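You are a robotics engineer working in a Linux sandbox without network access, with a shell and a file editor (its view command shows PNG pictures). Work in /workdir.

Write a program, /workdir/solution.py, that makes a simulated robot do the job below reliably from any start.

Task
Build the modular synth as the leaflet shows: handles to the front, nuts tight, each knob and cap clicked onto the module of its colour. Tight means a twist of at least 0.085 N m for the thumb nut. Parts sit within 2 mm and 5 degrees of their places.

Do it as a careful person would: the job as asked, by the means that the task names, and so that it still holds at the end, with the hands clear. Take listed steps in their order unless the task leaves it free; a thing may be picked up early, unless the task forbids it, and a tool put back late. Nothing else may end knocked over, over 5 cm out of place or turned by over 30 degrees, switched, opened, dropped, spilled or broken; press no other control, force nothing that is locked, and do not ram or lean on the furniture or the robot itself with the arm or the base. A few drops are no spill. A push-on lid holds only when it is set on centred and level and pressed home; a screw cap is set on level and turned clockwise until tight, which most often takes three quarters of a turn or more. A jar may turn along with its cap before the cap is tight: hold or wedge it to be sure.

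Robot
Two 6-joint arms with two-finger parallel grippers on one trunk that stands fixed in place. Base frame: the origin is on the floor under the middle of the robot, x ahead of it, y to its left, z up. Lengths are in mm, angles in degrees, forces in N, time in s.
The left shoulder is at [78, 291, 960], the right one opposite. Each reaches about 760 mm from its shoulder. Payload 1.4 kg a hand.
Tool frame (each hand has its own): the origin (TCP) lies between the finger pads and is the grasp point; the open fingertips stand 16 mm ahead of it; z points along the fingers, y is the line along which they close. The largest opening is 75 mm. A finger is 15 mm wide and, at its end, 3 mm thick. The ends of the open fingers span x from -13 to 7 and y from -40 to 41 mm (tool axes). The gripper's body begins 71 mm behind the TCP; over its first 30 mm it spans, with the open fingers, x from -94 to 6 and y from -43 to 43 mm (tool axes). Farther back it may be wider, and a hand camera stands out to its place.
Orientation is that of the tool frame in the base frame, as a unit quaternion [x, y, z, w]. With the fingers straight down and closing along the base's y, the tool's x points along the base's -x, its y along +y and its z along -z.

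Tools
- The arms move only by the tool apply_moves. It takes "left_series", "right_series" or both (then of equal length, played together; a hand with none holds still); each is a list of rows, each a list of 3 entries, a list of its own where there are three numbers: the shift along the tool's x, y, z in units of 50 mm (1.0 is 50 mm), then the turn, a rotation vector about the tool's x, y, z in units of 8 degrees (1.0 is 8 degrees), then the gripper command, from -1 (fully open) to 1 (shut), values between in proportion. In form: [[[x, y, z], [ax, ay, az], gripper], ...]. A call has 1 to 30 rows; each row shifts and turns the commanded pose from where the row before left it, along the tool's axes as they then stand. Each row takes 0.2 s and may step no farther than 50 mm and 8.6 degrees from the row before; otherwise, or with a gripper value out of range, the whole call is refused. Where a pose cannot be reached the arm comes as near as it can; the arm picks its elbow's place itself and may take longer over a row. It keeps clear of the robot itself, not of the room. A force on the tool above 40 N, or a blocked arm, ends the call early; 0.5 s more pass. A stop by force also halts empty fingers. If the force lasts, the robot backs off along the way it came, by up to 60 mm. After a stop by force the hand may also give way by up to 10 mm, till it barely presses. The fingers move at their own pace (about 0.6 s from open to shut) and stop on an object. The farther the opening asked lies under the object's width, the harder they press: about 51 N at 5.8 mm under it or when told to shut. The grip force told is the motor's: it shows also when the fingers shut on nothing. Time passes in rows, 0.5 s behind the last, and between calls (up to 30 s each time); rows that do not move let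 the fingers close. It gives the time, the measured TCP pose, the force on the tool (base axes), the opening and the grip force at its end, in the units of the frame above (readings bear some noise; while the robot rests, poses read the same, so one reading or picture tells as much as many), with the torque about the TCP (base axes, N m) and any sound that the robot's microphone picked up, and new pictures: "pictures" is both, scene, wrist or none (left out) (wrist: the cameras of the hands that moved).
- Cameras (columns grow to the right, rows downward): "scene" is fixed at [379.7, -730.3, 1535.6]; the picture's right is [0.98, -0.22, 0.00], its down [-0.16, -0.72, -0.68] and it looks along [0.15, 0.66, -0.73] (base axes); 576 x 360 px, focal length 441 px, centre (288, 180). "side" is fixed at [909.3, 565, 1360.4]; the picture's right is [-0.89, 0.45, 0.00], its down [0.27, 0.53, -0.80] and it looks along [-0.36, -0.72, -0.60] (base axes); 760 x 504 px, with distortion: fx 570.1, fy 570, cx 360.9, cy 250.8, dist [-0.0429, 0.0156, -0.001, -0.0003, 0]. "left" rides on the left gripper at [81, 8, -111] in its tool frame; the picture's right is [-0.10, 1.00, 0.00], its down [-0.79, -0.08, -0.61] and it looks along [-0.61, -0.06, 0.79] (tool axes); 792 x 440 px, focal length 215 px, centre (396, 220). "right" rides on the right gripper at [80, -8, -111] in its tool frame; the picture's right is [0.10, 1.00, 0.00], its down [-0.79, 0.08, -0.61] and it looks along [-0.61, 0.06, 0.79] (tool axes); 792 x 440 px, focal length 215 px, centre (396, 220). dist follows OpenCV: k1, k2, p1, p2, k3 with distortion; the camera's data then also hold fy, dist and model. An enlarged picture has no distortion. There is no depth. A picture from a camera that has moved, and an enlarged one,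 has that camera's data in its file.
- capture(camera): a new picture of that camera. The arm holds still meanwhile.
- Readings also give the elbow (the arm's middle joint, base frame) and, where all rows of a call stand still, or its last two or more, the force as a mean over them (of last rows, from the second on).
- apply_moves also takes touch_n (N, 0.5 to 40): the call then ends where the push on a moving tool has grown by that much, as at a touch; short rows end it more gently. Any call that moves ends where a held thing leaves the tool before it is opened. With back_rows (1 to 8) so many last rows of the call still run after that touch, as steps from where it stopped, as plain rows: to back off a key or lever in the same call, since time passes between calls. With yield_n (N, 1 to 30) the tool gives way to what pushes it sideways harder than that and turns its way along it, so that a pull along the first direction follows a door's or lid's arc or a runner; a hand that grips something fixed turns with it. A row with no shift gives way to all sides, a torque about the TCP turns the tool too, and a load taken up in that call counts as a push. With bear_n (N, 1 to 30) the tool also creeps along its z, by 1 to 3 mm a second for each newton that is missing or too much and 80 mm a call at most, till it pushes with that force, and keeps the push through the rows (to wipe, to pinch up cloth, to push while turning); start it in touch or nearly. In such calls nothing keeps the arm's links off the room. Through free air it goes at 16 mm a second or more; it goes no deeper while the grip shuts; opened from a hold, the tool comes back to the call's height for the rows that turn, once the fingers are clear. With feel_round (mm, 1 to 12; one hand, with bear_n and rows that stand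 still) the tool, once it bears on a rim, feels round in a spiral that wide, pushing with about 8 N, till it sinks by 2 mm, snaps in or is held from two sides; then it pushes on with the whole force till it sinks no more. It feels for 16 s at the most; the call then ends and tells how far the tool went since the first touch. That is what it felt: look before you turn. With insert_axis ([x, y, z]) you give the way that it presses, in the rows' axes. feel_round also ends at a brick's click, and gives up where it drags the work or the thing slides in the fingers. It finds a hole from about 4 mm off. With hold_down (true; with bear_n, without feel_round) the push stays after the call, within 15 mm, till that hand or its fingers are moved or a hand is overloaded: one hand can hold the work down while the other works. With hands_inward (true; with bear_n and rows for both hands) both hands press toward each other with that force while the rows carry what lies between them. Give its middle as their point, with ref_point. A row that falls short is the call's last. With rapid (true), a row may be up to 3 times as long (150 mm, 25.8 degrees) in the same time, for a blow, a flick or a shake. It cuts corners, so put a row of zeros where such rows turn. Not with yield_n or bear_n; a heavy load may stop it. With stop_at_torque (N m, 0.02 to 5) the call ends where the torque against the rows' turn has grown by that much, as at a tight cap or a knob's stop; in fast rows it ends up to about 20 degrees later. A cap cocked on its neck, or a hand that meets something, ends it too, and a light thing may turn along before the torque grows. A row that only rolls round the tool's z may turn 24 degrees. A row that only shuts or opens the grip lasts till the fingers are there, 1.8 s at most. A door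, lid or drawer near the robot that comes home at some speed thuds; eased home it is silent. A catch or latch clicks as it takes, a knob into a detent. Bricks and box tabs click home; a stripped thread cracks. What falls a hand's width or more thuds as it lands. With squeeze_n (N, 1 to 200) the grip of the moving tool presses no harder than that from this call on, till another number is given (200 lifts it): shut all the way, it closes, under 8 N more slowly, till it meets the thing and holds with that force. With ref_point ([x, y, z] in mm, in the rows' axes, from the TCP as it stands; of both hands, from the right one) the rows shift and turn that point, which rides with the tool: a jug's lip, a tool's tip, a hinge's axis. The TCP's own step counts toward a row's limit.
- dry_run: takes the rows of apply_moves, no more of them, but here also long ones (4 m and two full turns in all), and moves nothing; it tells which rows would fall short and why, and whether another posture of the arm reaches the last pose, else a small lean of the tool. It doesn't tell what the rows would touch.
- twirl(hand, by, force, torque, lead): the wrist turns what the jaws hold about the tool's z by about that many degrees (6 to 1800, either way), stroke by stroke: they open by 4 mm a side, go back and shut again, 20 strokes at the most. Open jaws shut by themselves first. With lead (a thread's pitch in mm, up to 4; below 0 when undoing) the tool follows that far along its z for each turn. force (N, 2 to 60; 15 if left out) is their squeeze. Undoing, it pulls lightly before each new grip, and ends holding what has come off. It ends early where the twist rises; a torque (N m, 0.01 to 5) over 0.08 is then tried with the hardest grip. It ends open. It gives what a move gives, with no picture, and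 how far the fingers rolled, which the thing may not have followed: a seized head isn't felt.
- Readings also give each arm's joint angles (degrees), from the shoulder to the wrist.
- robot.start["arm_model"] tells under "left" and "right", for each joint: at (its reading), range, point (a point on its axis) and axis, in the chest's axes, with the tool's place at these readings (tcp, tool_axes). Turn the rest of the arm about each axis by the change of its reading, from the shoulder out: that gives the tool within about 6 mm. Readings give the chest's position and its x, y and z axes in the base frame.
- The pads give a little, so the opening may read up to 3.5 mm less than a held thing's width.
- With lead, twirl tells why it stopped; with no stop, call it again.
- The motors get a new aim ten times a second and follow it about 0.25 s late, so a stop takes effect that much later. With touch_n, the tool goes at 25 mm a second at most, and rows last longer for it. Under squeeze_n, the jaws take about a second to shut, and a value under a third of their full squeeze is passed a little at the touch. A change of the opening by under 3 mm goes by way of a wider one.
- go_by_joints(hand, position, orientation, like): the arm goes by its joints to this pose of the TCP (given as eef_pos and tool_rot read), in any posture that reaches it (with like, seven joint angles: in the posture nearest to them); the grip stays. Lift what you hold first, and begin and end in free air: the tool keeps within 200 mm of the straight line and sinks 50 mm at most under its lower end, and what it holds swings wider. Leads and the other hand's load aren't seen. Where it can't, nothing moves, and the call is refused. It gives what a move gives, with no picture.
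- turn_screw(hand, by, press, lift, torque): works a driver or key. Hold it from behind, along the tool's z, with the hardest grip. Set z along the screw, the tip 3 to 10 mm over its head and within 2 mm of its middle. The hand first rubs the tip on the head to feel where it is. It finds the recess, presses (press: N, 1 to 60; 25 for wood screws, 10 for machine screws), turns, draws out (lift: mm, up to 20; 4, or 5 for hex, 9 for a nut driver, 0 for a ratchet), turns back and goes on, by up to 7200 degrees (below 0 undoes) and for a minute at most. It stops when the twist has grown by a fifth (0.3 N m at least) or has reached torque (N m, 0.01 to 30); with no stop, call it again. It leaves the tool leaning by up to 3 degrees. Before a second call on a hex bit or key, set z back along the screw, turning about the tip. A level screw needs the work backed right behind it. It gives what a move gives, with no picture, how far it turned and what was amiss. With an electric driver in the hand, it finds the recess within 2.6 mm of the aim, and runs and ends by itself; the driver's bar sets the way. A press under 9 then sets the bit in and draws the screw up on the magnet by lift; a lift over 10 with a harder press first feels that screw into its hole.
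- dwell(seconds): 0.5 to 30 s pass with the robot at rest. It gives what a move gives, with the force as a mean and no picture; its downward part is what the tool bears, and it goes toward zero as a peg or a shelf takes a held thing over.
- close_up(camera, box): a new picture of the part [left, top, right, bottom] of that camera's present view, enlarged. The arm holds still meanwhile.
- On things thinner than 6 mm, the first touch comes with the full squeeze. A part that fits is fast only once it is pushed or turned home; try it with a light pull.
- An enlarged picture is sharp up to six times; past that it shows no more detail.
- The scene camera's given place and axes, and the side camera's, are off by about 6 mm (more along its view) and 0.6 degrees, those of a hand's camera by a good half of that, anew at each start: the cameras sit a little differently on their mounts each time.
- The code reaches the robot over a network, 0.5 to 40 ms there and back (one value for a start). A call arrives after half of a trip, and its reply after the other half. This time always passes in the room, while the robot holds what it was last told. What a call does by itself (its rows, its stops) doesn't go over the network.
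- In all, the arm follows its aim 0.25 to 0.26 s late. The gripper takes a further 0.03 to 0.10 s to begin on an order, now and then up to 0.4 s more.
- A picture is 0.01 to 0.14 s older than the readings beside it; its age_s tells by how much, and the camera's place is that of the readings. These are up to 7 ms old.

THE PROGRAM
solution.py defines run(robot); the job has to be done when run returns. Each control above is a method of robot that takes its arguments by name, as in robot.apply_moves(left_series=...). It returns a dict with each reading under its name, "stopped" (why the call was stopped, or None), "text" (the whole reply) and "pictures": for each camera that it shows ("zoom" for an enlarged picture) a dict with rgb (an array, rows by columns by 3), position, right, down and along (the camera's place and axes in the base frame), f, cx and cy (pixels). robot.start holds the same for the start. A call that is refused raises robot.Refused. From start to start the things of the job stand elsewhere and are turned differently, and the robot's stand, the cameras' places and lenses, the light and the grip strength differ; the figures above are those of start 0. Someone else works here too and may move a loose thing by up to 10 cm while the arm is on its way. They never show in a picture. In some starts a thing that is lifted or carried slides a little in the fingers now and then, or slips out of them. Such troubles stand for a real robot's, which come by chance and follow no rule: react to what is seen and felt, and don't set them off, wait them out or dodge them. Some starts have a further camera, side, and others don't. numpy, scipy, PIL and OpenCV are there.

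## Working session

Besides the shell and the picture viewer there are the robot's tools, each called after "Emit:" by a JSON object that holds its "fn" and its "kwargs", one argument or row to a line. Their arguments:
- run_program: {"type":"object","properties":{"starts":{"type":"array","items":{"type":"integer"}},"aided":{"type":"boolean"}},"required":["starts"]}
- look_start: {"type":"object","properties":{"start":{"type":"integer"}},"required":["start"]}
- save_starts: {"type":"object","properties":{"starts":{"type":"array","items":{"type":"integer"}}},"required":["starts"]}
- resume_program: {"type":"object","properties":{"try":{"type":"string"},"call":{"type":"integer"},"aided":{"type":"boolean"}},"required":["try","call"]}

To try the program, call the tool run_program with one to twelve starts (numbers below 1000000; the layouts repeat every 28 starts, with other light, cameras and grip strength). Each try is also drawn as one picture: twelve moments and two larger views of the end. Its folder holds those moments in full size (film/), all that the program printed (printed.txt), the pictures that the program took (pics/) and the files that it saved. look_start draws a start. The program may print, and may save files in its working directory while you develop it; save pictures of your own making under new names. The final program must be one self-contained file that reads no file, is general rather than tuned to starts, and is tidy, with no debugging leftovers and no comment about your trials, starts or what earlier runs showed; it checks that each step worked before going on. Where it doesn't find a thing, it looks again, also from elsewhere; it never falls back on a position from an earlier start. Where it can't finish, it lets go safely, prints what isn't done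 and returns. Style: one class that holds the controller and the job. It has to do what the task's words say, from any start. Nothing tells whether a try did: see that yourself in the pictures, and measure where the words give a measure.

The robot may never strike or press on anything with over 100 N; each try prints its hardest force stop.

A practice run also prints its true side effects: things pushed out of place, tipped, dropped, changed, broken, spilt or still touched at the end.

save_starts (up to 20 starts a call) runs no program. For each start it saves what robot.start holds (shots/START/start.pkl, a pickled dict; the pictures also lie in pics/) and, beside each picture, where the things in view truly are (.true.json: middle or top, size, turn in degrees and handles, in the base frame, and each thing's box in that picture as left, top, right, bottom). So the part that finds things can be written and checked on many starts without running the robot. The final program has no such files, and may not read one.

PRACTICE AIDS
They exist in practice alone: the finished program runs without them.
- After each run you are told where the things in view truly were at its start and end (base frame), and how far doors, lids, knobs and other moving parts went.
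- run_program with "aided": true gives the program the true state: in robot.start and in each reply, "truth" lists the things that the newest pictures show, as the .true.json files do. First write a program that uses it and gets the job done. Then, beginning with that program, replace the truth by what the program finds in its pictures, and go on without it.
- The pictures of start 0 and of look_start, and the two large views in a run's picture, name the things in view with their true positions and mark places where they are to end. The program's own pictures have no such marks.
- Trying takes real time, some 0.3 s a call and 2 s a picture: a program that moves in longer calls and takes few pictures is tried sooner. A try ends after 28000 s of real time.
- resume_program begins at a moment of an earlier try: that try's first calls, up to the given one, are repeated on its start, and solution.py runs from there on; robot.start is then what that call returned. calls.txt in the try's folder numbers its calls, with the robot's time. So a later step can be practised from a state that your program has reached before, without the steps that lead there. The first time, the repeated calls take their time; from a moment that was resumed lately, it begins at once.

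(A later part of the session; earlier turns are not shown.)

```bash
cd /workdir && ls && wc -l src/*.py && cat mk.sh
```

```text
dev.py
dev_old.py
lv.py
mk.sh
mont.py
pics
rep.py
runs
shots
solution.py
src
src_old
start0
tmp
   86 src/a_head.py
   98 src/b_shapes.py
  110 src/c_models.py
  174 src/d_vision.py
   94 src/debug.py
   68 src/e_arm.py
   86 src/f_maps.py
  312 src/g_core.py
  137 src/h_survey.py
  120 src/i_plan.py
  162 src/j_hands.py
  102 src/k_job.py
 1549 total
#!/bin/bash
# mk.sh [experiment files]: dev build
cd /workdir; cat src/[a-w]_*.py src/debug.py "$@" > solution.py; python -c "import ast;ast.parse(open('solution.py').read())"
```

```bash
cd /workdir && cat src/a_head.py src/b_shapes.py src/c_models.py
```

```text
"""Builds the modular synth: power board, four modules, thumb nuts, knobs and slider caps.

The arms' readings are too rough for the fits, so each grasp and each fit is steered by the
hand camera, which measures the part and its place by matching their outlines to a model.
Lengths are in mm and angles in degrees; a pose is a 4 x 4 matrix.
"""
from itertools import combinations, product
from types import SimpleNamespace as Record

import cv2
import numpy as np
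from numpy.linalg import inv, norm
from scipy.spatial import ConvexHull
from scipy.spatial.transform import Rotation

# ---------------------------------------------------------------- poses

UP = np.array([0.0, 0.0, 1.0])


def rot(vector):
    return Rotation.from_rotvec(vector, degrees=True).as_matrix()


def turn_of(pose):
    return Rotation.from_matrix(pose[..., :3, :3]).as_rotvec(degrees=True)


def frame(place=(0, 0, 0), axes=np.eye(3)):
    pose = np.eye(4)
    pose[:3, :3], pose[:3, 3] = axes, place
    return pose


def level(x=0.0, y=0.0, z=0.0, yaw=0.0):
    return frame((x, y, z), rot((0, 0, yaw)))


def up(pose, height):
    return level(z=height) @ pose


def yaw_of(pose):
    return np.degrees(np.arctan2(pose[1, 0] - pose[0, 1], pose[0, 0] + pose[1, 1]))


def tilt_of(pose):
    return np.degrees(np.arccos(np.clip(pose[2, 2], -1, 1)))


def wrap(angle, period=360):
    return (angle + period / 2) % period - period / 2


def carry(pose, points):
    """Points of a pose's frame in the outer frame, for one pose or many."""
    return np.asarray(points, float) @ pose[..., :3, :3].swapaxes(-1, -2) + pose[..., None, :3, 3]


def nudged(pose, step):
    """The pose shifted by step[:3] and turned about its own origin by step[3:], in outer axes."""
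    return frame(pose[:3, 3] + step[:3], rot(step[3:]) @ pose[:3, :3])


def gap(goal, pose):
    """The step that nudges pose to goal."""
    return np.r_[goal[:3, 3] - pose[:3, 3], turn_of(goal[:3, :3] @ pose[:3, :3].T)]


def between(start, end, pace):
    """Evenly spaced poses from just after start up to end."""
    step = gap(end, start)
    count = int(max(norm(step[:3]) / pace, norm(step[3:]) / 7.6)) + 1
    return [nudged(start, step * (k + 1) / count) for k in range(count)]


def both(axes):
    """Takes both halves of a nudge from the given axes to the outer ones."""
    return np.kron(np.eye(2), axes)


def turning(points, axes, place):
    """The nudges at a place by one degree about each of the axes through the points, as columns."""
    return np.vstack([np.radians(np.cross(axes, place - points)).T, axes.T])


# ---------------------------------------------------------------- shapes

def convex(corners, paint=None, hole=False):
    """A solid. The paint says how its outline shows; without paint it only hides what is behind it."""
    return Record(corners=np.array(corners, float), paint=paint, hole=hole)


def prism(rim, z0, z1, paint=None, hole=False):
    return convex([(x, y, z) for x, y in rim for z in (z0, z1)], paint, hole)


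def box(x0, x1, y0, y1, z0, z1, paint=None):
    return prism(list(product((x0, x1), (y0, y1))), z0, z1, paint)


def ring(x, y, radius, sides=32):
    angles = np.arange(sides) * 2 * np.pi / sides
    return np.c_[x + radius * np.cos(angles), y + radius * np.sin(angles)]


def drum(x, y, radius, z0, z1, paint=None, hole=False):
    return prism(ring(x, y, radius, 32 if radius > 4 else 16), z0, z1, paint, hole)


def lathed(x, y, profile, paint=None, sides=32):
    return convex(np.vstack([np.c_[ring(x, y, r, sides), np.full(sides, z)] for r, z in profile]), paint)


def rounded_box(x0, x1, y0, y1, z0, z1, radius, paint=None):
    ends = np.sort([[x0, x1], [y0, y1], [z0, z1]])
    core = np.array(list(product(*(ends + [radius, -radius]))))
    ways = np.array([way for way in product((-1, 0, 1), repeat=3) if any(way)])
    return convex((core[:, None] + radius * ways / norm(ways, axis=1)[:, None]).reshape(-1, 3), paint)


def moved(solids, pose):
    return [convex(carry(pose, solid.corners), solid.paint, solid.hole) for solid in solids]


def cloud_of(solids, count=6):
    """Points spread through solids of few corners."""
    return np.unique(np.vstack([np.linspace(a, b, count) for solid in solids
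                                for a, b in combinations(solid.corners, 2)]), axis=0)


def shape_of(solids, spacing=1.2):
    """Points along all edges of the solids, each with its edge's way and its two faces' normals."""
    rows, bodies = [], []
    for index, solid in enumerate(solids):
        hull = ConvexHull(solid.corners)
        if not solid.hole and hull.volume > 0.1 * hull.area:
            middle = solid.corners.mean(0)
            bodies.append((np.unique(hull.equations.round(5), axis=0), middle,
                           norm(solid.corners - middle, axis=1).max()))
        if solid.paint is None:
            continue
        normals = hull.equations[:, :3] * ([-1, -1, 1] if solid.hole else 1)
        for face, corner in product(range(len(normals)), range(3)):
            other = hull.neighbors[face, corner]
            if other > face and normals[face] @ normals[other] < 0.9999:
                a, b = solid.corners[np.delete(hull.simplices[face], corner)]
                count = max(1, round(norm(b - a) / spacing))
                rows += [np.r_[a + (b - a) * (k + 0.5) / count, (b - a) / count,
                               normals[face], normals[other], index] for k in range(count)]
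    rows = np.reshape(rows, (-1, 13))
    for index, solid in enumerate(solids):
        planes = ConvexHull(solid.corners).equations
        alike = [k for k, other in enumerate(solids) if other.paint == solid.paint and k != index and not other.hole]
        seams = np.isin(rows[:, 12], alike) & ((rows[:, :3] @ planes[:, :3].T + planes[:, 3]).max(1) < 0.005)
        rows = rows[~seams]
    owner = rows[:, 12].astype(int)
    corners = np.vstack([solid.corners for solid in solids])
    return Record(solids=solids, bodies=bodies, corners=corners[ConvexHull(corners).vertices],
                  size=norm(corners[:, :2], axis=1).max(), points=rows[:, :3], steps=rows[:, 3:6],
                  faces=rows[:, 6:12].reshape(-1, 2, 3), owner=owner,
                  holes=np.array([solid.hole for solid in solids])[owner],
                  paints=np.array([str(solid.paint) for solid in solids])[owner])


def hidden(shape, eye, points, margin=0.0):
    """Which points a shape hides from the eye, all in the shape's frame."""
    rays = eye - points
    lengths = norm(rays, axis=1)
    rays = rays / lengths[:, None]
    result = np.zeros(len(points), bool)
    for planes, middle, radius in shape.bodies:
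        offsets = middle - points
        aside = (offsets ** 2).sum(1) - (offsets * rays).sum(1) ** 2
        near = np.flatnonzero(~result & (aside < (radius + abs(margin)) ** 2))
        if len(near):
            heights = points[near] @ planes[:, :3].T + planes[:, 3] - margin
            slopes = rays[near] @ planes[:, :3].T + 1e-12
            enter = np.where(slopes < 0, -heights / slopes, 0.0).max(1)
            leave = np.where(slopes > 0, -heights / slopes, np.inf).min(1)
            result[near] = np.minimum(leave, lengths[near]) > np.maximum(enter, 0) + 0.05
    return result


# ---------------------------------------------------------------- the kit
# A thing's frame lies in the middle of its underside, with x to the synth's rear and y to its left.

RAIL_TOP, PANEL_TOP, PANEL = 52.0, 26.6, 1.6
SLOTS = dict(red=76.5, blue=25.5, yellow=-25.5, white=-76.5)
KNOB_COLOURS = ("red", "blue", "yellow")
SHAFTS, LEVERS = ((26, 0), (-12, 0)), ((24, 11), (-8, -11))
LETTERING = np.array([(-72.5, y, z) for y in np.arange(37, 89, 0.7) for z in range(24, 33)])


def case_solids():
    solids = [box(-70, 70, -102.7, 102.7, 6.98, 7, "blue"), box(-70, 70, -104, 104, 4, 6.3),
              box(-71.7, -71.68, -104, 104, 0.7, 51.8, "any")]
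    for s, stud in ((-1, 6.15), (1, 9.4)):
        profile = [(1.8, RAIL_TOP + 0.2), (1.8, RAIL_TOP + stud - 1), (1, RAIL_TOP + stud)]
        solids += [box(s * 54.93, s * 67.9, -102.6, 102.6, RAIL_TOP, RAIL_TOP + 0.02, "light"),
                   box(s * 55.4, s * 68, -103, 103, 44, 51.6), box(s * 68, s * 71.3, -103, 103, 4, 51.3),
                   rounded_box(-74.1, 74.1, s * 102.8, s * 114.6, 0.1, 54.65, 2, "any"),
                   drum(0, s * 80.2, 4.92, 10.8, 10.82, "any"), drum(0, s * 80.2, 2, 11, 17.4)]
        solids += [lathed(s * 61.25, y, profile, "any" if s < 0 else None, 16) for y in SLOTS.values()]
    return solids


def board_solids():
    solids = [box(-20, 20, -90, 90, 0.6, 1.6, "green"), box(-14, 14, -11, 11, 1.6, 13.6)]
    for s in (-1, 1):
        solids += [drum(0, s * 80, 2.8, 1.58, 1.6, "green", hole=True)]
        solids += [box(-4.4, 4.4, s * y, s * (y + 23.7), 2, 8.9, "dark") for y in (18.15, 46.1)]
    return solids + [box(-13.9, 13.9, y - 0.9, y + 0.9, 14.4, 14.42, "light") for y in range(-10, 11, 5)]


def module_solids(colour):
    solids = [box(-66.25, 66.25, -24.9, 24.9, -1.2, 0, colour), box(-51, 51, -22, 22, -PANEL_TOP, -2),
              rounded_box(-53, -41, -7, 7, 0, 20, 1.2, "any")]
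    for s in (-1, 1):
        solids += [drum(s * 61.25, 0, 2.7, -1.2, 0, colour, hole=True), drum(-36, s * 16, 4, 0, 1.9),
                   drum(-36, s * 16, 4, 2, 2.02, "any"), drum(-36, s * 16, 1.75, 2.05, 2.07, "dark")]
    if colour in KNOB_COLOURS:
        solids += [lathed(x, y, [(3, 2.1), (3, 12.1), (2.1, 13.1)], "any") for x, y in SHAFTS]
    else:
        for x, y in LEVERS:
            solids += [box(-19.9, 35.9, y - 1, y + 1, 0.2, 0.22, "dark"),
                       rounded_box(x - 5, x + 5, y - 3, y + 3, 0, 2, 0.4, "dark"),
                       box(x - 2.35, x + 2.35, y - 0.75, y + 0.75, 2.1, 10.8, "any")]
    return moved(solids, level(z=PANEL_TOP))


def knob_solids(colour):
    return [lathed(0, 0, [(9.58, 0), (9.55, 15), (9.3, 15.6), (8.6, 15.95)], colour),
            drum(0, 0, 6.5, 16.03, 16.05, "any")]


def nut_solids():
    return [drum(0, 0, 7.53, 3, 13.9, "any"), drum(0, 0, 7.53, 13.98, 14, "white"),
            drum(0, 0, 2.3, 14.03, 14.05, "dark"), drum(0, 0, 4.5, 0, 3)]


def cap_solids():
    return [rounded_box(-9.9, 9.9, -6.45, 6.45, 0, 13.7, 1.25, "any"),
            box(-0.67, 0.67, -5.4, 5.4, 13.76, 13.78, "dark")]


def tool_at(place, heading=0.0, lean=0.0):
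    """A tool pose with the fingers down, leaning so that they point out along the heading."""
    return frame(place, rot((0, 0, heading)) @ rot((0, 180 - lean, 0)))


PAD = np.array([1.0, 0.0, 8.0])  # where the fingertips hold a thing, in the tool's frame
LEANS = range(-8, 49, 4)


def kind_of(solids, tint, face, holds, symmetry=1, entry=0.0):
    """A kind of thing.

    Seen from above it has a face (length, breadth, height) of a tint. A hold is (place, heading, width).
    It looks the same at so many turns as its symmetry says, and meets its seat at the entry height.
    """
    shape = shape_of(solids, 1.2 if face[0] > 30 else 0.5)
    low, high = shape.corners.min(0), shape.corners.max(0)
    grips = [Record(pose=tool_at(place, heading, lean) @ frame(-PAD), width=width)
             for place, heading, width in holds for lean in LEANS]
    return Record(shape=shape, tint=tint, face=face, small=face[0] < 30, round=symmetry > 2, grips=grips, entry=entry,
                  cloud=np.array(list(product(*(np.linspace(a, b, int(2 + (b - a) / 15)) for a, b in zip(low, high))))),
                  spins=np.array([level(yaw=-360 * k / symmetry) for k in range(symmetry)]))


CASE_HOLDS = [hold for s, end in product((-1, 1), repeat=2) for hold in (
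    ((31 * end, 108.7 * s, 45), 90 + 90 * end, 12), ((63.4 * s, 48 * end, 45), -90 * end, 17))]
HANDLE_HOLDS = [((-47, 0, PANEL_TOP + 13), 90 * k, 12 if k % 2 else 14) for k in range(4)]
KINDS = {
    "board": kind_of(board_solids(), "green", (40, 180, 2), [((0, 0, 16), 0, 22), ((0, 0, 13), 90, 28)], 2, 6.6),
    **{f"{colour} module": kind_of(module_solids(colour), colour, (132, 50, PANEL_TOP), HANDLE_HOLDS, 1, 9.4)
       for colour in SLOTS},
    "case": kind_of(case_solids(), "dark", (110, 205, RAIL_TOP), CASE_HOLDS),
    **{f"{colour} knob": kind_of(knob_solids(colour), colour, (19, 19, 16), [((0, 0, 11.5), 0, 19)], 24, 10.5)
       for colour in KNOB_COLOURS},
    "cap": kind_of(cap_solids(), "white", (20, 13, 14), [((0, 0, 11), 0, 13), ((0, 0, 11), 90, 20)], 2, 8.8),
    "nut": kind_of(nut_solids(), "metal", (15, 15, 14), [((0, 0, 11.5), 0, 15)], 24, 7.8),
}

# The leaflet's steps: the kind of part, what it goes on, and its seat there.
LEAFLET = [
    ("board", "case", level(z=10.8)),
    *((f"{colour} module", "case", level(0, y, RAIL_TOP + PANEL - PANEL_TOP)) for colour, y in SLOTS.items()),
    *(("nut", "case", level(61.25, SLOTS[colour], RAIL_TOP + PANEL)) for colour in ("red", "white", "blue", "yellow")),
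    *((f"{colour} knob", f"{colour} module", level(x, y, PANEL_TOP + 2)) for colour in KNOB_COLOURS for x, y in SHAFTS),
    *(("cap", "white module", level(x, y, PANEL_TOP + 2)) for x, y in LEVERS),
]
```

```bash
cd /workdir && cat src/d_vision.py src/e_arm.py src/f_maps.py
```

```text
# ---------------------------------------------------------------- outlines in pictures

def view_of(picture):
    return Record(rgb=picture["rgb"], smooth=cv2.GaussianBlur(picture["rgb"].astype(np.float32), (0, 0), 0.7),
                  f=picture["f"], centre=np.array([picture["cx"], picture["cy"]]) - 0.5,
                  size=np.array(picture["rgb"].shape[1::-1]))


def pixels(view, points):
    """Where points of the camera's frame show, as column and row of the picture's array."""
    return points[..., :2] / np.maximum(points[..., 2:], 1.0) * view.f + view.centre


def in_view(view, points, border=3):
    places = pixels(view, points)
    return (points[..., 2] > 20) & (places > border).all(-1) & (places < view.size - 1 - border).all(-1)


def unblocked(points, blockers):
    """Which points of the camera's frame lie behind none of the blockers, each (shape, pose, margin)."""
    free = np.ones(len(points), bool)
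    for shape, pose, margin in blockers:
        free[free] = ~hidden(shape, inv(pose)[:3, 3], carry(inv(pose), points[free]), margin)
    return free


def sample(image, places):
    places = places.astype(np.float32)
    return cv2.remap(image, places[..., 0], places[..., 1], cv2.INTER_LINEAR, borderMode=cv2.BORDER_REPLICATE)


def likeness(rgb, paint):
    """A measure that is higher on the paint than on what is usually next to it."""
    r, g, b = np.moveaxis(np.log(rgb + 12.0), -1, 0)
    if paint == "red":
        return 1.3 * r - 1.8 * g + 0.5 * b
    if paint == "blue":
        return b - r
    if paint == "yellow":
        return 1.3 * g - b
    if paint == "green":
        return g - r
    if paint == "white":
        return b
    return (r + g + b) / (-3 if paint == "dark" else 3)


def outline(view, shape, pose, blockers):
    """The visible points of a shape's outline at a pose in the camera's frame, with inward normals."""
    eye = inv(pose)[:3, 3]
    facing = np.einsum("nij,nj->ni", shape.faces, eye - shape.points)
    index = np.flatnonzero(facing[:, 0] * facing[:, 1] < 0)
    index = index[in_view(view, carry(pose, shape.points[index]))]
    lifted = shape.points[index] + 1.25 * UP * shape.holes[index, None]
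    index = index[~hidden(shape, eye, lifted, -0.05)]
    index = index[unblocked(carry(pose, shape.points[index]), blockers)]
    points = shape.points[index]
    places = pixels(view, carry(pose, points))
    ways = (pixels(view, carry(pose, points + 0.01 * shape.steps[index])) - places) / 0.01
    lengths = norm(ways, axis=1) + 1e-9
    normals = ways[:, ::-1] * [1, -1] / lengths[:, None]
    inward = pixels(view, carry(pose, points - 0.01 * shape.faces[index].sum(1))) - places
    normals *= np.where((normals * inward).sum(1) < 0, -1, 1)[:, None]
    return Record(points=points, places=places, normals=normals, weights=np.minimum(lengths / 4, 1.5),
                  paints=shape.paints[index], owner=shape.owner[index])


def edge_strengths(image, line, reach):
    """For each outline point, how much each offset along its normal looks like its edge."""
    offsets = np.arange(-reach - 2, reach + 3)
    places = line.places[:, None] + offsets[:, None] * line.normals[:, None]
    along = (line.normals[:, ::-1] * [1, -1])[:, None]
    colours = sum(sample(image, places + k * along) for k in (-1.2, 0, 1.2)) / 3
    steps = norm(colours[:, 3:-1] - colours[:, 1:-3], axis=2)
    strength = steps / (steps + 6 + 0.12 * colours[:, 2:-2].mean(2))
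    for paint in set(line.paints) - {"any"}:
        chosen = line.paints == paint
        measure = likeness(colours[chosen], paint)
        full = 0.25 if paint in ("red", "blue", "yellow", "green") else 0.08
        strength[chosen] *= np.clip((measure[:, 4:] - measure[:, :-4]) / full, 0, 1)
    return steps, strength


def edge_candidates(image, line, reach):
    """The offsets, to a fraction of a pixel, and the scores of the edges near each outline point."""
    steps, strength = edge_strengths(image, line, reach + 1)
    before, here, after = steps[:, :-2], steps[:, 1:-1], steps[:, 2:]
    fraction = np.clip((after - before) / (2 * np.maximum(2 * here - before - after, 1e-6)), -0.5, 0.5)
    scores = np.where((here >= before) & (here > after), strength[:, 1:-1], 0.0)
    return np.arange(-reach, reach + 1) + fraction, np.where(scores > 0.25, scores, 0.0)


def misses(view, line, pose):
    """How far the pose has taken each outline point along its normal, and that by each nudge."""
    arms = line.points @ pose[:3, :3].T
    points = arms + pose[:3, 3]
    depth = points[:, 2:]
    push = view.f / depth * np.c_[line.normals, -(line.normals * points[:, :2] / depth).sum(1)]
    gone = ((pixels(view, points) - line.places) * line.normals).sum(1)
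    return gone, np.c_[push, np.radians(np.cross(arms, push))]


def refine(views, shape, pose, guess, trust, blockers=(), widths=(8, 4, 2, 1)):
    """Pulls a pose onto the edges in views from one camera place; trust weighs the gap from guess."""
    fit = Record(pose=pose, share=0.0, seen=0.0, trust=trust, marks=[])
    for width in widths:
        lines = [(view, outline(view, shape, fit.pose, blockers)) for view in views]
        found = [(view, line, *edge_candidates(view.smooth, line, int(2.5 * width) + 1))
                 for view, line in lines if len(line.points)]
        if not found:
            return fit
        for sigma in width * np.array([1.0, 0.8, 0.65]):
            fit.trust, pull, fit.marks = trust.copy(), trust @ gap(guess, fit.pose), []
            for view, line, offsets, scores in found:
                gone, slopes = misses(view, line, fit.pose)
                apart = offsets - gone[:, None]
                votes = scores ** 2 * np.exp(-0.5 * (apart / (1.5 * sigma)) ** 2)
                best = np.arange(len(gone)), votes.argmax(1)
                weights = votes[best] * line.weights / (2 * max(sigma, 1.0))
                fit.trust += slopes.T @ (slopes * weights[:, None])
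                pull += slopes.T @ (weights * apart[best])
                fit.marks.append((view, line, offsets[best], (scores[best] > 0) & (abs(apart[best]) < 1.3)))
            fit.pose = nudged(fit.pose, np.linalg.solve(fit.trust, pull))
    fit.seen = sum(line.weights[hit].sum() for _, line, _, hit in fit.marks)
    fit.share = fit.seen / (3 + sum(line.weights.sum() for _, line, _, _ in fit.marks))
    return fit


def likely_shifts(view, shape, pose, reach, blockers=(), count=3):
    """The best slides of the outline over a shrunken picture, up to reach mm, as (score, pose, pixel size)."""
    line = outline(view, shape, pose, blockers)
    if len(line.points) < 8:
        return []
    middle = carry(pose, line.points).mean(0)
    span = reach * view.f / middle[2]
    shrink = float(np.clip(min(span / 12, np.ptp(line.places, axis=0).max() / 24), 1, 4))
    small = cv2.GaussianBlur(cv2.resize(view.smooth, None, fx=1 / shrink, fy=1 / shrink,
                                        interpolation=cv2.INTER_AREA), (0, 0), 0.8)
    steps = np.arange(-int(span / shrink) - 1, int(span / shrink) + 2)
    shifts = np.stack(np.meshgrid(steps, steps), -1).reshape(-1, 2)
    total = np.cumsum(line.weights)
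    chosen = np.unique(np.searchsorted(total, np.linspace(0, total[-1], 160, endpoint=False)))
    scores = np.zeros(len(shifts))
    for paint in set(line.paints[chosen]):
        index = chosen[line.paints[chosen] == paint]
        measure = likeness(small, paint)
        places = ((line.places[index] + 0.5) / shrink - 0.5)[:, None] + shifts
        rise = sample(measure, places + line.normals[index, None]) - sample(measure, places - line.normals[index, None])
        rise = abs(rise) if paint == "any" else np.maximum(rise, 0)
        scores += (rise / (rise + 0.15)).sum(0) / len(chosen)
    grid = scores.reshape(len(steps), -1)
    peaks = np.flatnonzero((grid >= cv2.dilate(grid, np.ones((5, 5)))).ravel())
    return [(scores[k], nudged(pose, np.r_[shifts[k] * shrink * middle[2] / view.f, 0, 0, 0, 0]), shrink)
            for k in peaks[np.argsort(-scores[peaks])[:count]]]


def trust_of(axes, shifts, turns):
    """The weight of a guess that may be off by so much along and about the given axes."""
    trust = np.zeros((6, 6))
    trust[:3, :3] = axes / np.square(shifts) @ axes.T
    trust[3:, 3:] = axes / np.square(turns) @ axes.T
    return trust


def locate(views, shape, guess, trust, reach, yaws=(0,), blockers=(), tries=3):
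    """The best fit of a shape within reach mm of a guess; the first view is the widest."""
    starts = [start for yaw in yaws for start in likely_shifts(views[0], shape, guess @ level(yaw=yaw), reach, blockers)]
    starts = sorted(starts, key=lambda start: -start[0])[:tries]
    fits = [refine(views[:1], shape, pose, guess, trust, blockers, (3 * size + 2, 1.5 * size + 1, 2, 1.3))
            for score, pose, size in starts if score > 0.7 * starts[0][0]]
    best = max(fits, key=lambda fit: fit.share * np.sqrt(fit.seen)).pose if fits else guess
    return refine(views, shape, best, guess, trust, blockers, (3, 1.5, 1))


# ---------------------------------------------------------------- the arm and the hand

SIDE = dict(left=1, right=-1)
ARM_FOOT = np.array([60.0, 300.0, 0.0])
SHOULDER, UPPER_ARM, FOREARM, FOREARM_KINK, WRIST_LINK = 20.0, 264.0, 252.24, 13.76, 74.0
WRIST = np.array([-44.0, 0.0, -166.3])
FINGERS_DOWN = rot((0, 180, 0))
LOWEST_JOINTS = np.array([-140, -80, 24, -80, -75, -112])
HIGHEST_JOINTS = np.array([140, 112, 165, 83, 75, 112])
STIFFNESS = np.array([7.9, 8.4, 7.0, 0.26, 0.26, 0.17])  # N m for each degree that a joint trails its aim
PLAY = np.array([0.12, 0, 0, 0, 0.05, 0.03])  # between a motor and its link
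DEAD_BAND = np.array([0.07, 0.3, 0.27, 0.7, 0.5, 0.6]) + PLAY  # by which friction keeps a link behind its aim
WOBBLE = np.array([0.9, 0.9, 0.9, 0.22, 0.22, 0.22])  # the tool's error that no joint offset explains
TOUCH = 4.5  # the least upward force that friction doesn't explain

FINGER = np.array([[6.9, 0, 13.7], [7.2, 2.75, 14.3], [-1, 1.8, 16], [-3.3, 0, 13.7],
                   [9.3, 0.25, -6.7], [7.5, 7.65, -13.7], [-14.6, 3.1, -8.2], [-11.9, 0, 5.1],
                   [5.5, 1.3, -45.1], [7.5, 20.65, -44.8], [-40, 6, -45], [-43.6, 0, -41.8],
                   [6, 2, -72], [6, 30, -72], [-80, 30, -72], [-80, 2, -72]])
FINGERS = {side: shape_of([convex(FINGER[k:k + 8] * [1, side, 1], "dark" if k < 8 else None) for k in (0, 4, 8)])
           for side in (1, -1)}
PALM = shape_of([box(-94, 7, -45, 45, -105, -70), box(-82, -6, -38, 38, -270, -105)])
CAMERA_HOUSING = box(66, 98, -26, 26, -135, -100)
SPARE = 18  # by how much the fingers open wider than what they are to take


def finger_solids(opening):
    return [solid for side, finger in FINGERS.items() for solid in moved(finger.solids, level(y=side * opening / 2))]


def hand_cloud(opening):
    return cloud_of([*finger_solids(opening), *PALM.solids, CAMERA_HOUSING], 5)


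def joints_of(poses):
    """Swing, shoulder, elbow, pitch, yaw and roll for tool poses; the elbow is straight if out of reach."""
    wrist = poses[..., :3, 3] + poses[..., :3, :3] @ WRIST
    swing = np.arctan2(wrist[..., 1], wrist[..., 0])
    rest = Rotation.from_rotvec(-swing[..., None] * UP).as_matrix() @ poses[..., :3, :3] @ FINGERS_DOWN
    pitch = np.arctan2(rest[..., 0, 2], rest[..., 2, 2])
    yaw = -np.arcsin(np.clip(rest[..., 1, 2], -1, 1))
    roll = np.arctan2(rest[..., 1, 0], rest[..., 1, 1])
    out = np.hypot(wrist[..., 0], wrist[..., 1]) - SHOULDER + WRIST_LINK * np.sin(pitch)
    up = wrist[..., 2] + WRIST_LINK * np.cos(pitch)
    bend = np.arccos(np.clip((out ** 2 + up ** 2 - UPPER_ARM ** 2 - FOREARM ** 2) / (2 * UPPER_ARM * FOREARM), -1, 1))
    shoulder = np.arctan2(out, up) - np.arctan2(FOREARM * np.sin(bend), UPPER_ARM + FOREARM * np.cos(bend))
    elbow = bend + np.radians(FOREARM_KINK)
    return np.degrees(np.stack([swing, shoulder, elbow, np.pi + pitch - shoulder - elbow, yaw, roll], -1))


def links_of(joints):
    """A point and the axis of each joint, and the tool's pose."""
    steps = (((0, 0, 0), 2), ((SHOULDER, 0, 0), 1), ((0, 0, UPPER_ARM), 1), ((0, 0, FOREARM), 1),
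             ((0, 0, -WRIST_LINK), 0), ((0, 0, 0), 2))
    pose, points, axes = np.eye(4), [], []
    for (offset, axis), angle in zip(steps, joints + np.array([0, 0, -FOREARM_KINK, FOREARM_KINK - 180, 0, 0])):
        pose = pose @ frame(offset, rot(angle * np.eye(3)[axis]))
        points.append(pose[:3, 3])
        axes.append(pose[:3, axis])
    return np.array(points), np.array(axes), pose @ frame(axes=FINGERS_DOWN) @ frame(-WRIST)


def lead_to_press(joints):
    """How far the motors' aims must lead the joints for each newton that the tool is to press down with."""
    points, axes, tool = links_of(joints)
    return np.cross(axes, tool[:3, 3] - points) @ -UP / 1000 / STIFFNESS


# ---------------------------------------------------------------- maps of the table

CELL = 2.0
CORNER = np.array([100.0, -640.0])
GRID = np.stack(np.meshgrid(CORNER[0] + CELL * np.arange(390), CORNER[1] + CELL * np.arange(640), 0.0,
                            indexing="ij"), -1)[:, :, 0]
LAYERS = (0, 15, 30, 50, 75, 110, 160)
TRUNK = np.where(GRID[..., 0] < 180, 250.0, 0.0).astype(np.float32)  # the room that the robot itself takes


def disc(radius):
    steps = CELL * np.arange(-int(radius / CELL), int(radius / CELL) + 1)
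    return (np.hypot(steps, steps[:, None]) <= radius).astype(np.uint8)


def grown(chart, radius):
    return cv2.dilate(chart.astype(np.float32), disc(radius)).astype(chart.dtype)


def without_specks(chart, radius):
    return cv2.morphologyEx(chart.astype(np.float32), cv2.MORPH_OPEN, disc(radius)).astype(chart.dtype)


def footprint(points):
    """The cells under the convex hull of some points."""
    hull = cv2.convexHull(np.round((points[:, 1::-1] - CORNER[::-1]) / CELL * 16).astype(np.int32))
    return cv2.fillConvexPoly(np.zeros(GRID.shape[:2], np.uint8), hull, 1, shift=4) > 0


def chart_at(chart, points):
    cells = np.clip(np.rint((points[..., :2] - CORNER) / CELL), 0, np.array(chart.shape) - 1).astype(np.int32)
    return chart[cells[..., 0], cells[..., 1]]


def headroom(terrain, poses, cloud):
    """For each pose, the least height of a cloud of points over a chart of heights."""
    parts = (carry(part, cloud) for part in np.array_split(poses, len(poses) // 200 + 1))
    return np.concatenate([(points[..., 2] - chart_at(terrain, points)).min(-1) for points in parts])


def tinted(shades, tint):
    """Where shades, the logarithms of colours less those of the table's wood, show a tint."""
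    red, green, blue = np.moveaxis(shades, -1, 0)
    redness, yellowness = red - green, green - blue
    return {"wood": (abs(redness) < 0.11) & (abs(yellowness + 0.06) < 0.2) & (abs(green + 0.25) < 0.6),
            "red": (redness > 0.35) & (red > -0.9),
            "yellow": (yellowness > 0.3) & (redness < 0.15),
            "blue": (yellowness < -0.6) & (redness < -0.35),
            "green": (redness < -0.5) & (yellowness > -0.3),
            "white": (blue > 0.5) & (red > -0.05) & (redness > -0.4),
            "metal": (abs(redness + 0.15) < 0.25) & (abs(yellowness + 0.25) < 0.37),
            "dark": (red < -0.85) & (abs(redness + 0.25) < 0.25)}[tint]


def peaks_of(chart, least, count):
    """The rows and columns of the highest points of a chart that stand apart."""
    chart, peaks = chart.copy(), []
    while chart.max() > least and len(peaks) < count:
        peaks.append(np.unravel_index(chart.argmax(), chart.shape))
        chart[norm(GRID - GRID[peaks[-1]], axis=2) < 22] = least
    return peaks


def patches_in(mask, length, breadth):
    """Poses on the table at which a mask is likely to hold a rectangle of this size."""
    reach = int(np.hypot(length, breadth) / 2 / CELL) + 8
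    offsets = CELL * np.stack(np.mgrid[-reach:reach + 1, -reach:reach + 1], -1)
    yaws, scores = range(-90, 90, 5), []
    for yaw in yaws:
        beyond = (abs(offsets @ level(yaw=yaw)[:2, :2]) - [length / 2, breadth / 2]).max(-1)
        core, rim = beyond < 0, abs(beyond - 7) < 5
        scores.append(cv2.filter2D(mask.astype(np.float32), -1, core / core.sum() - rim / rim.sum()))
    turns = np.argmax(scores, 0)
    return [level(*GRID[peak], yaws[turns[peak]]) for peak in peaks_of(np.max(scores, 0), 0.4, 3)]


def spots_in(shades, free):
    """Places where something of a small part's size stands out from a view from above."""
    around = cv2.medianBlur(np.clip(128 + 50 * shades, 0, 255).astype(np.uint8), 27) / 50 - 128 / 50
    red, green, blue = np.moveaxis(shades - around, -1, 0)
    contrast = np.sqrt(green ** 2 + 9 * (red - green) ** 2 + 9 * (green - blue) ** 2)
    contrast = without_specks(cv2.GaussianBlur(np.minimum(contrast, 0.8), (0, 0), 0.7), 5)
    blobs = cv2.GaussianBlur(contrast, (0, 0), 2) - cv2.GaussianBlur(contrast, (0, 0), 8)
    return [GRID[peak] for peak in peaks_of(blobs * free, 0.12, 25)]
```

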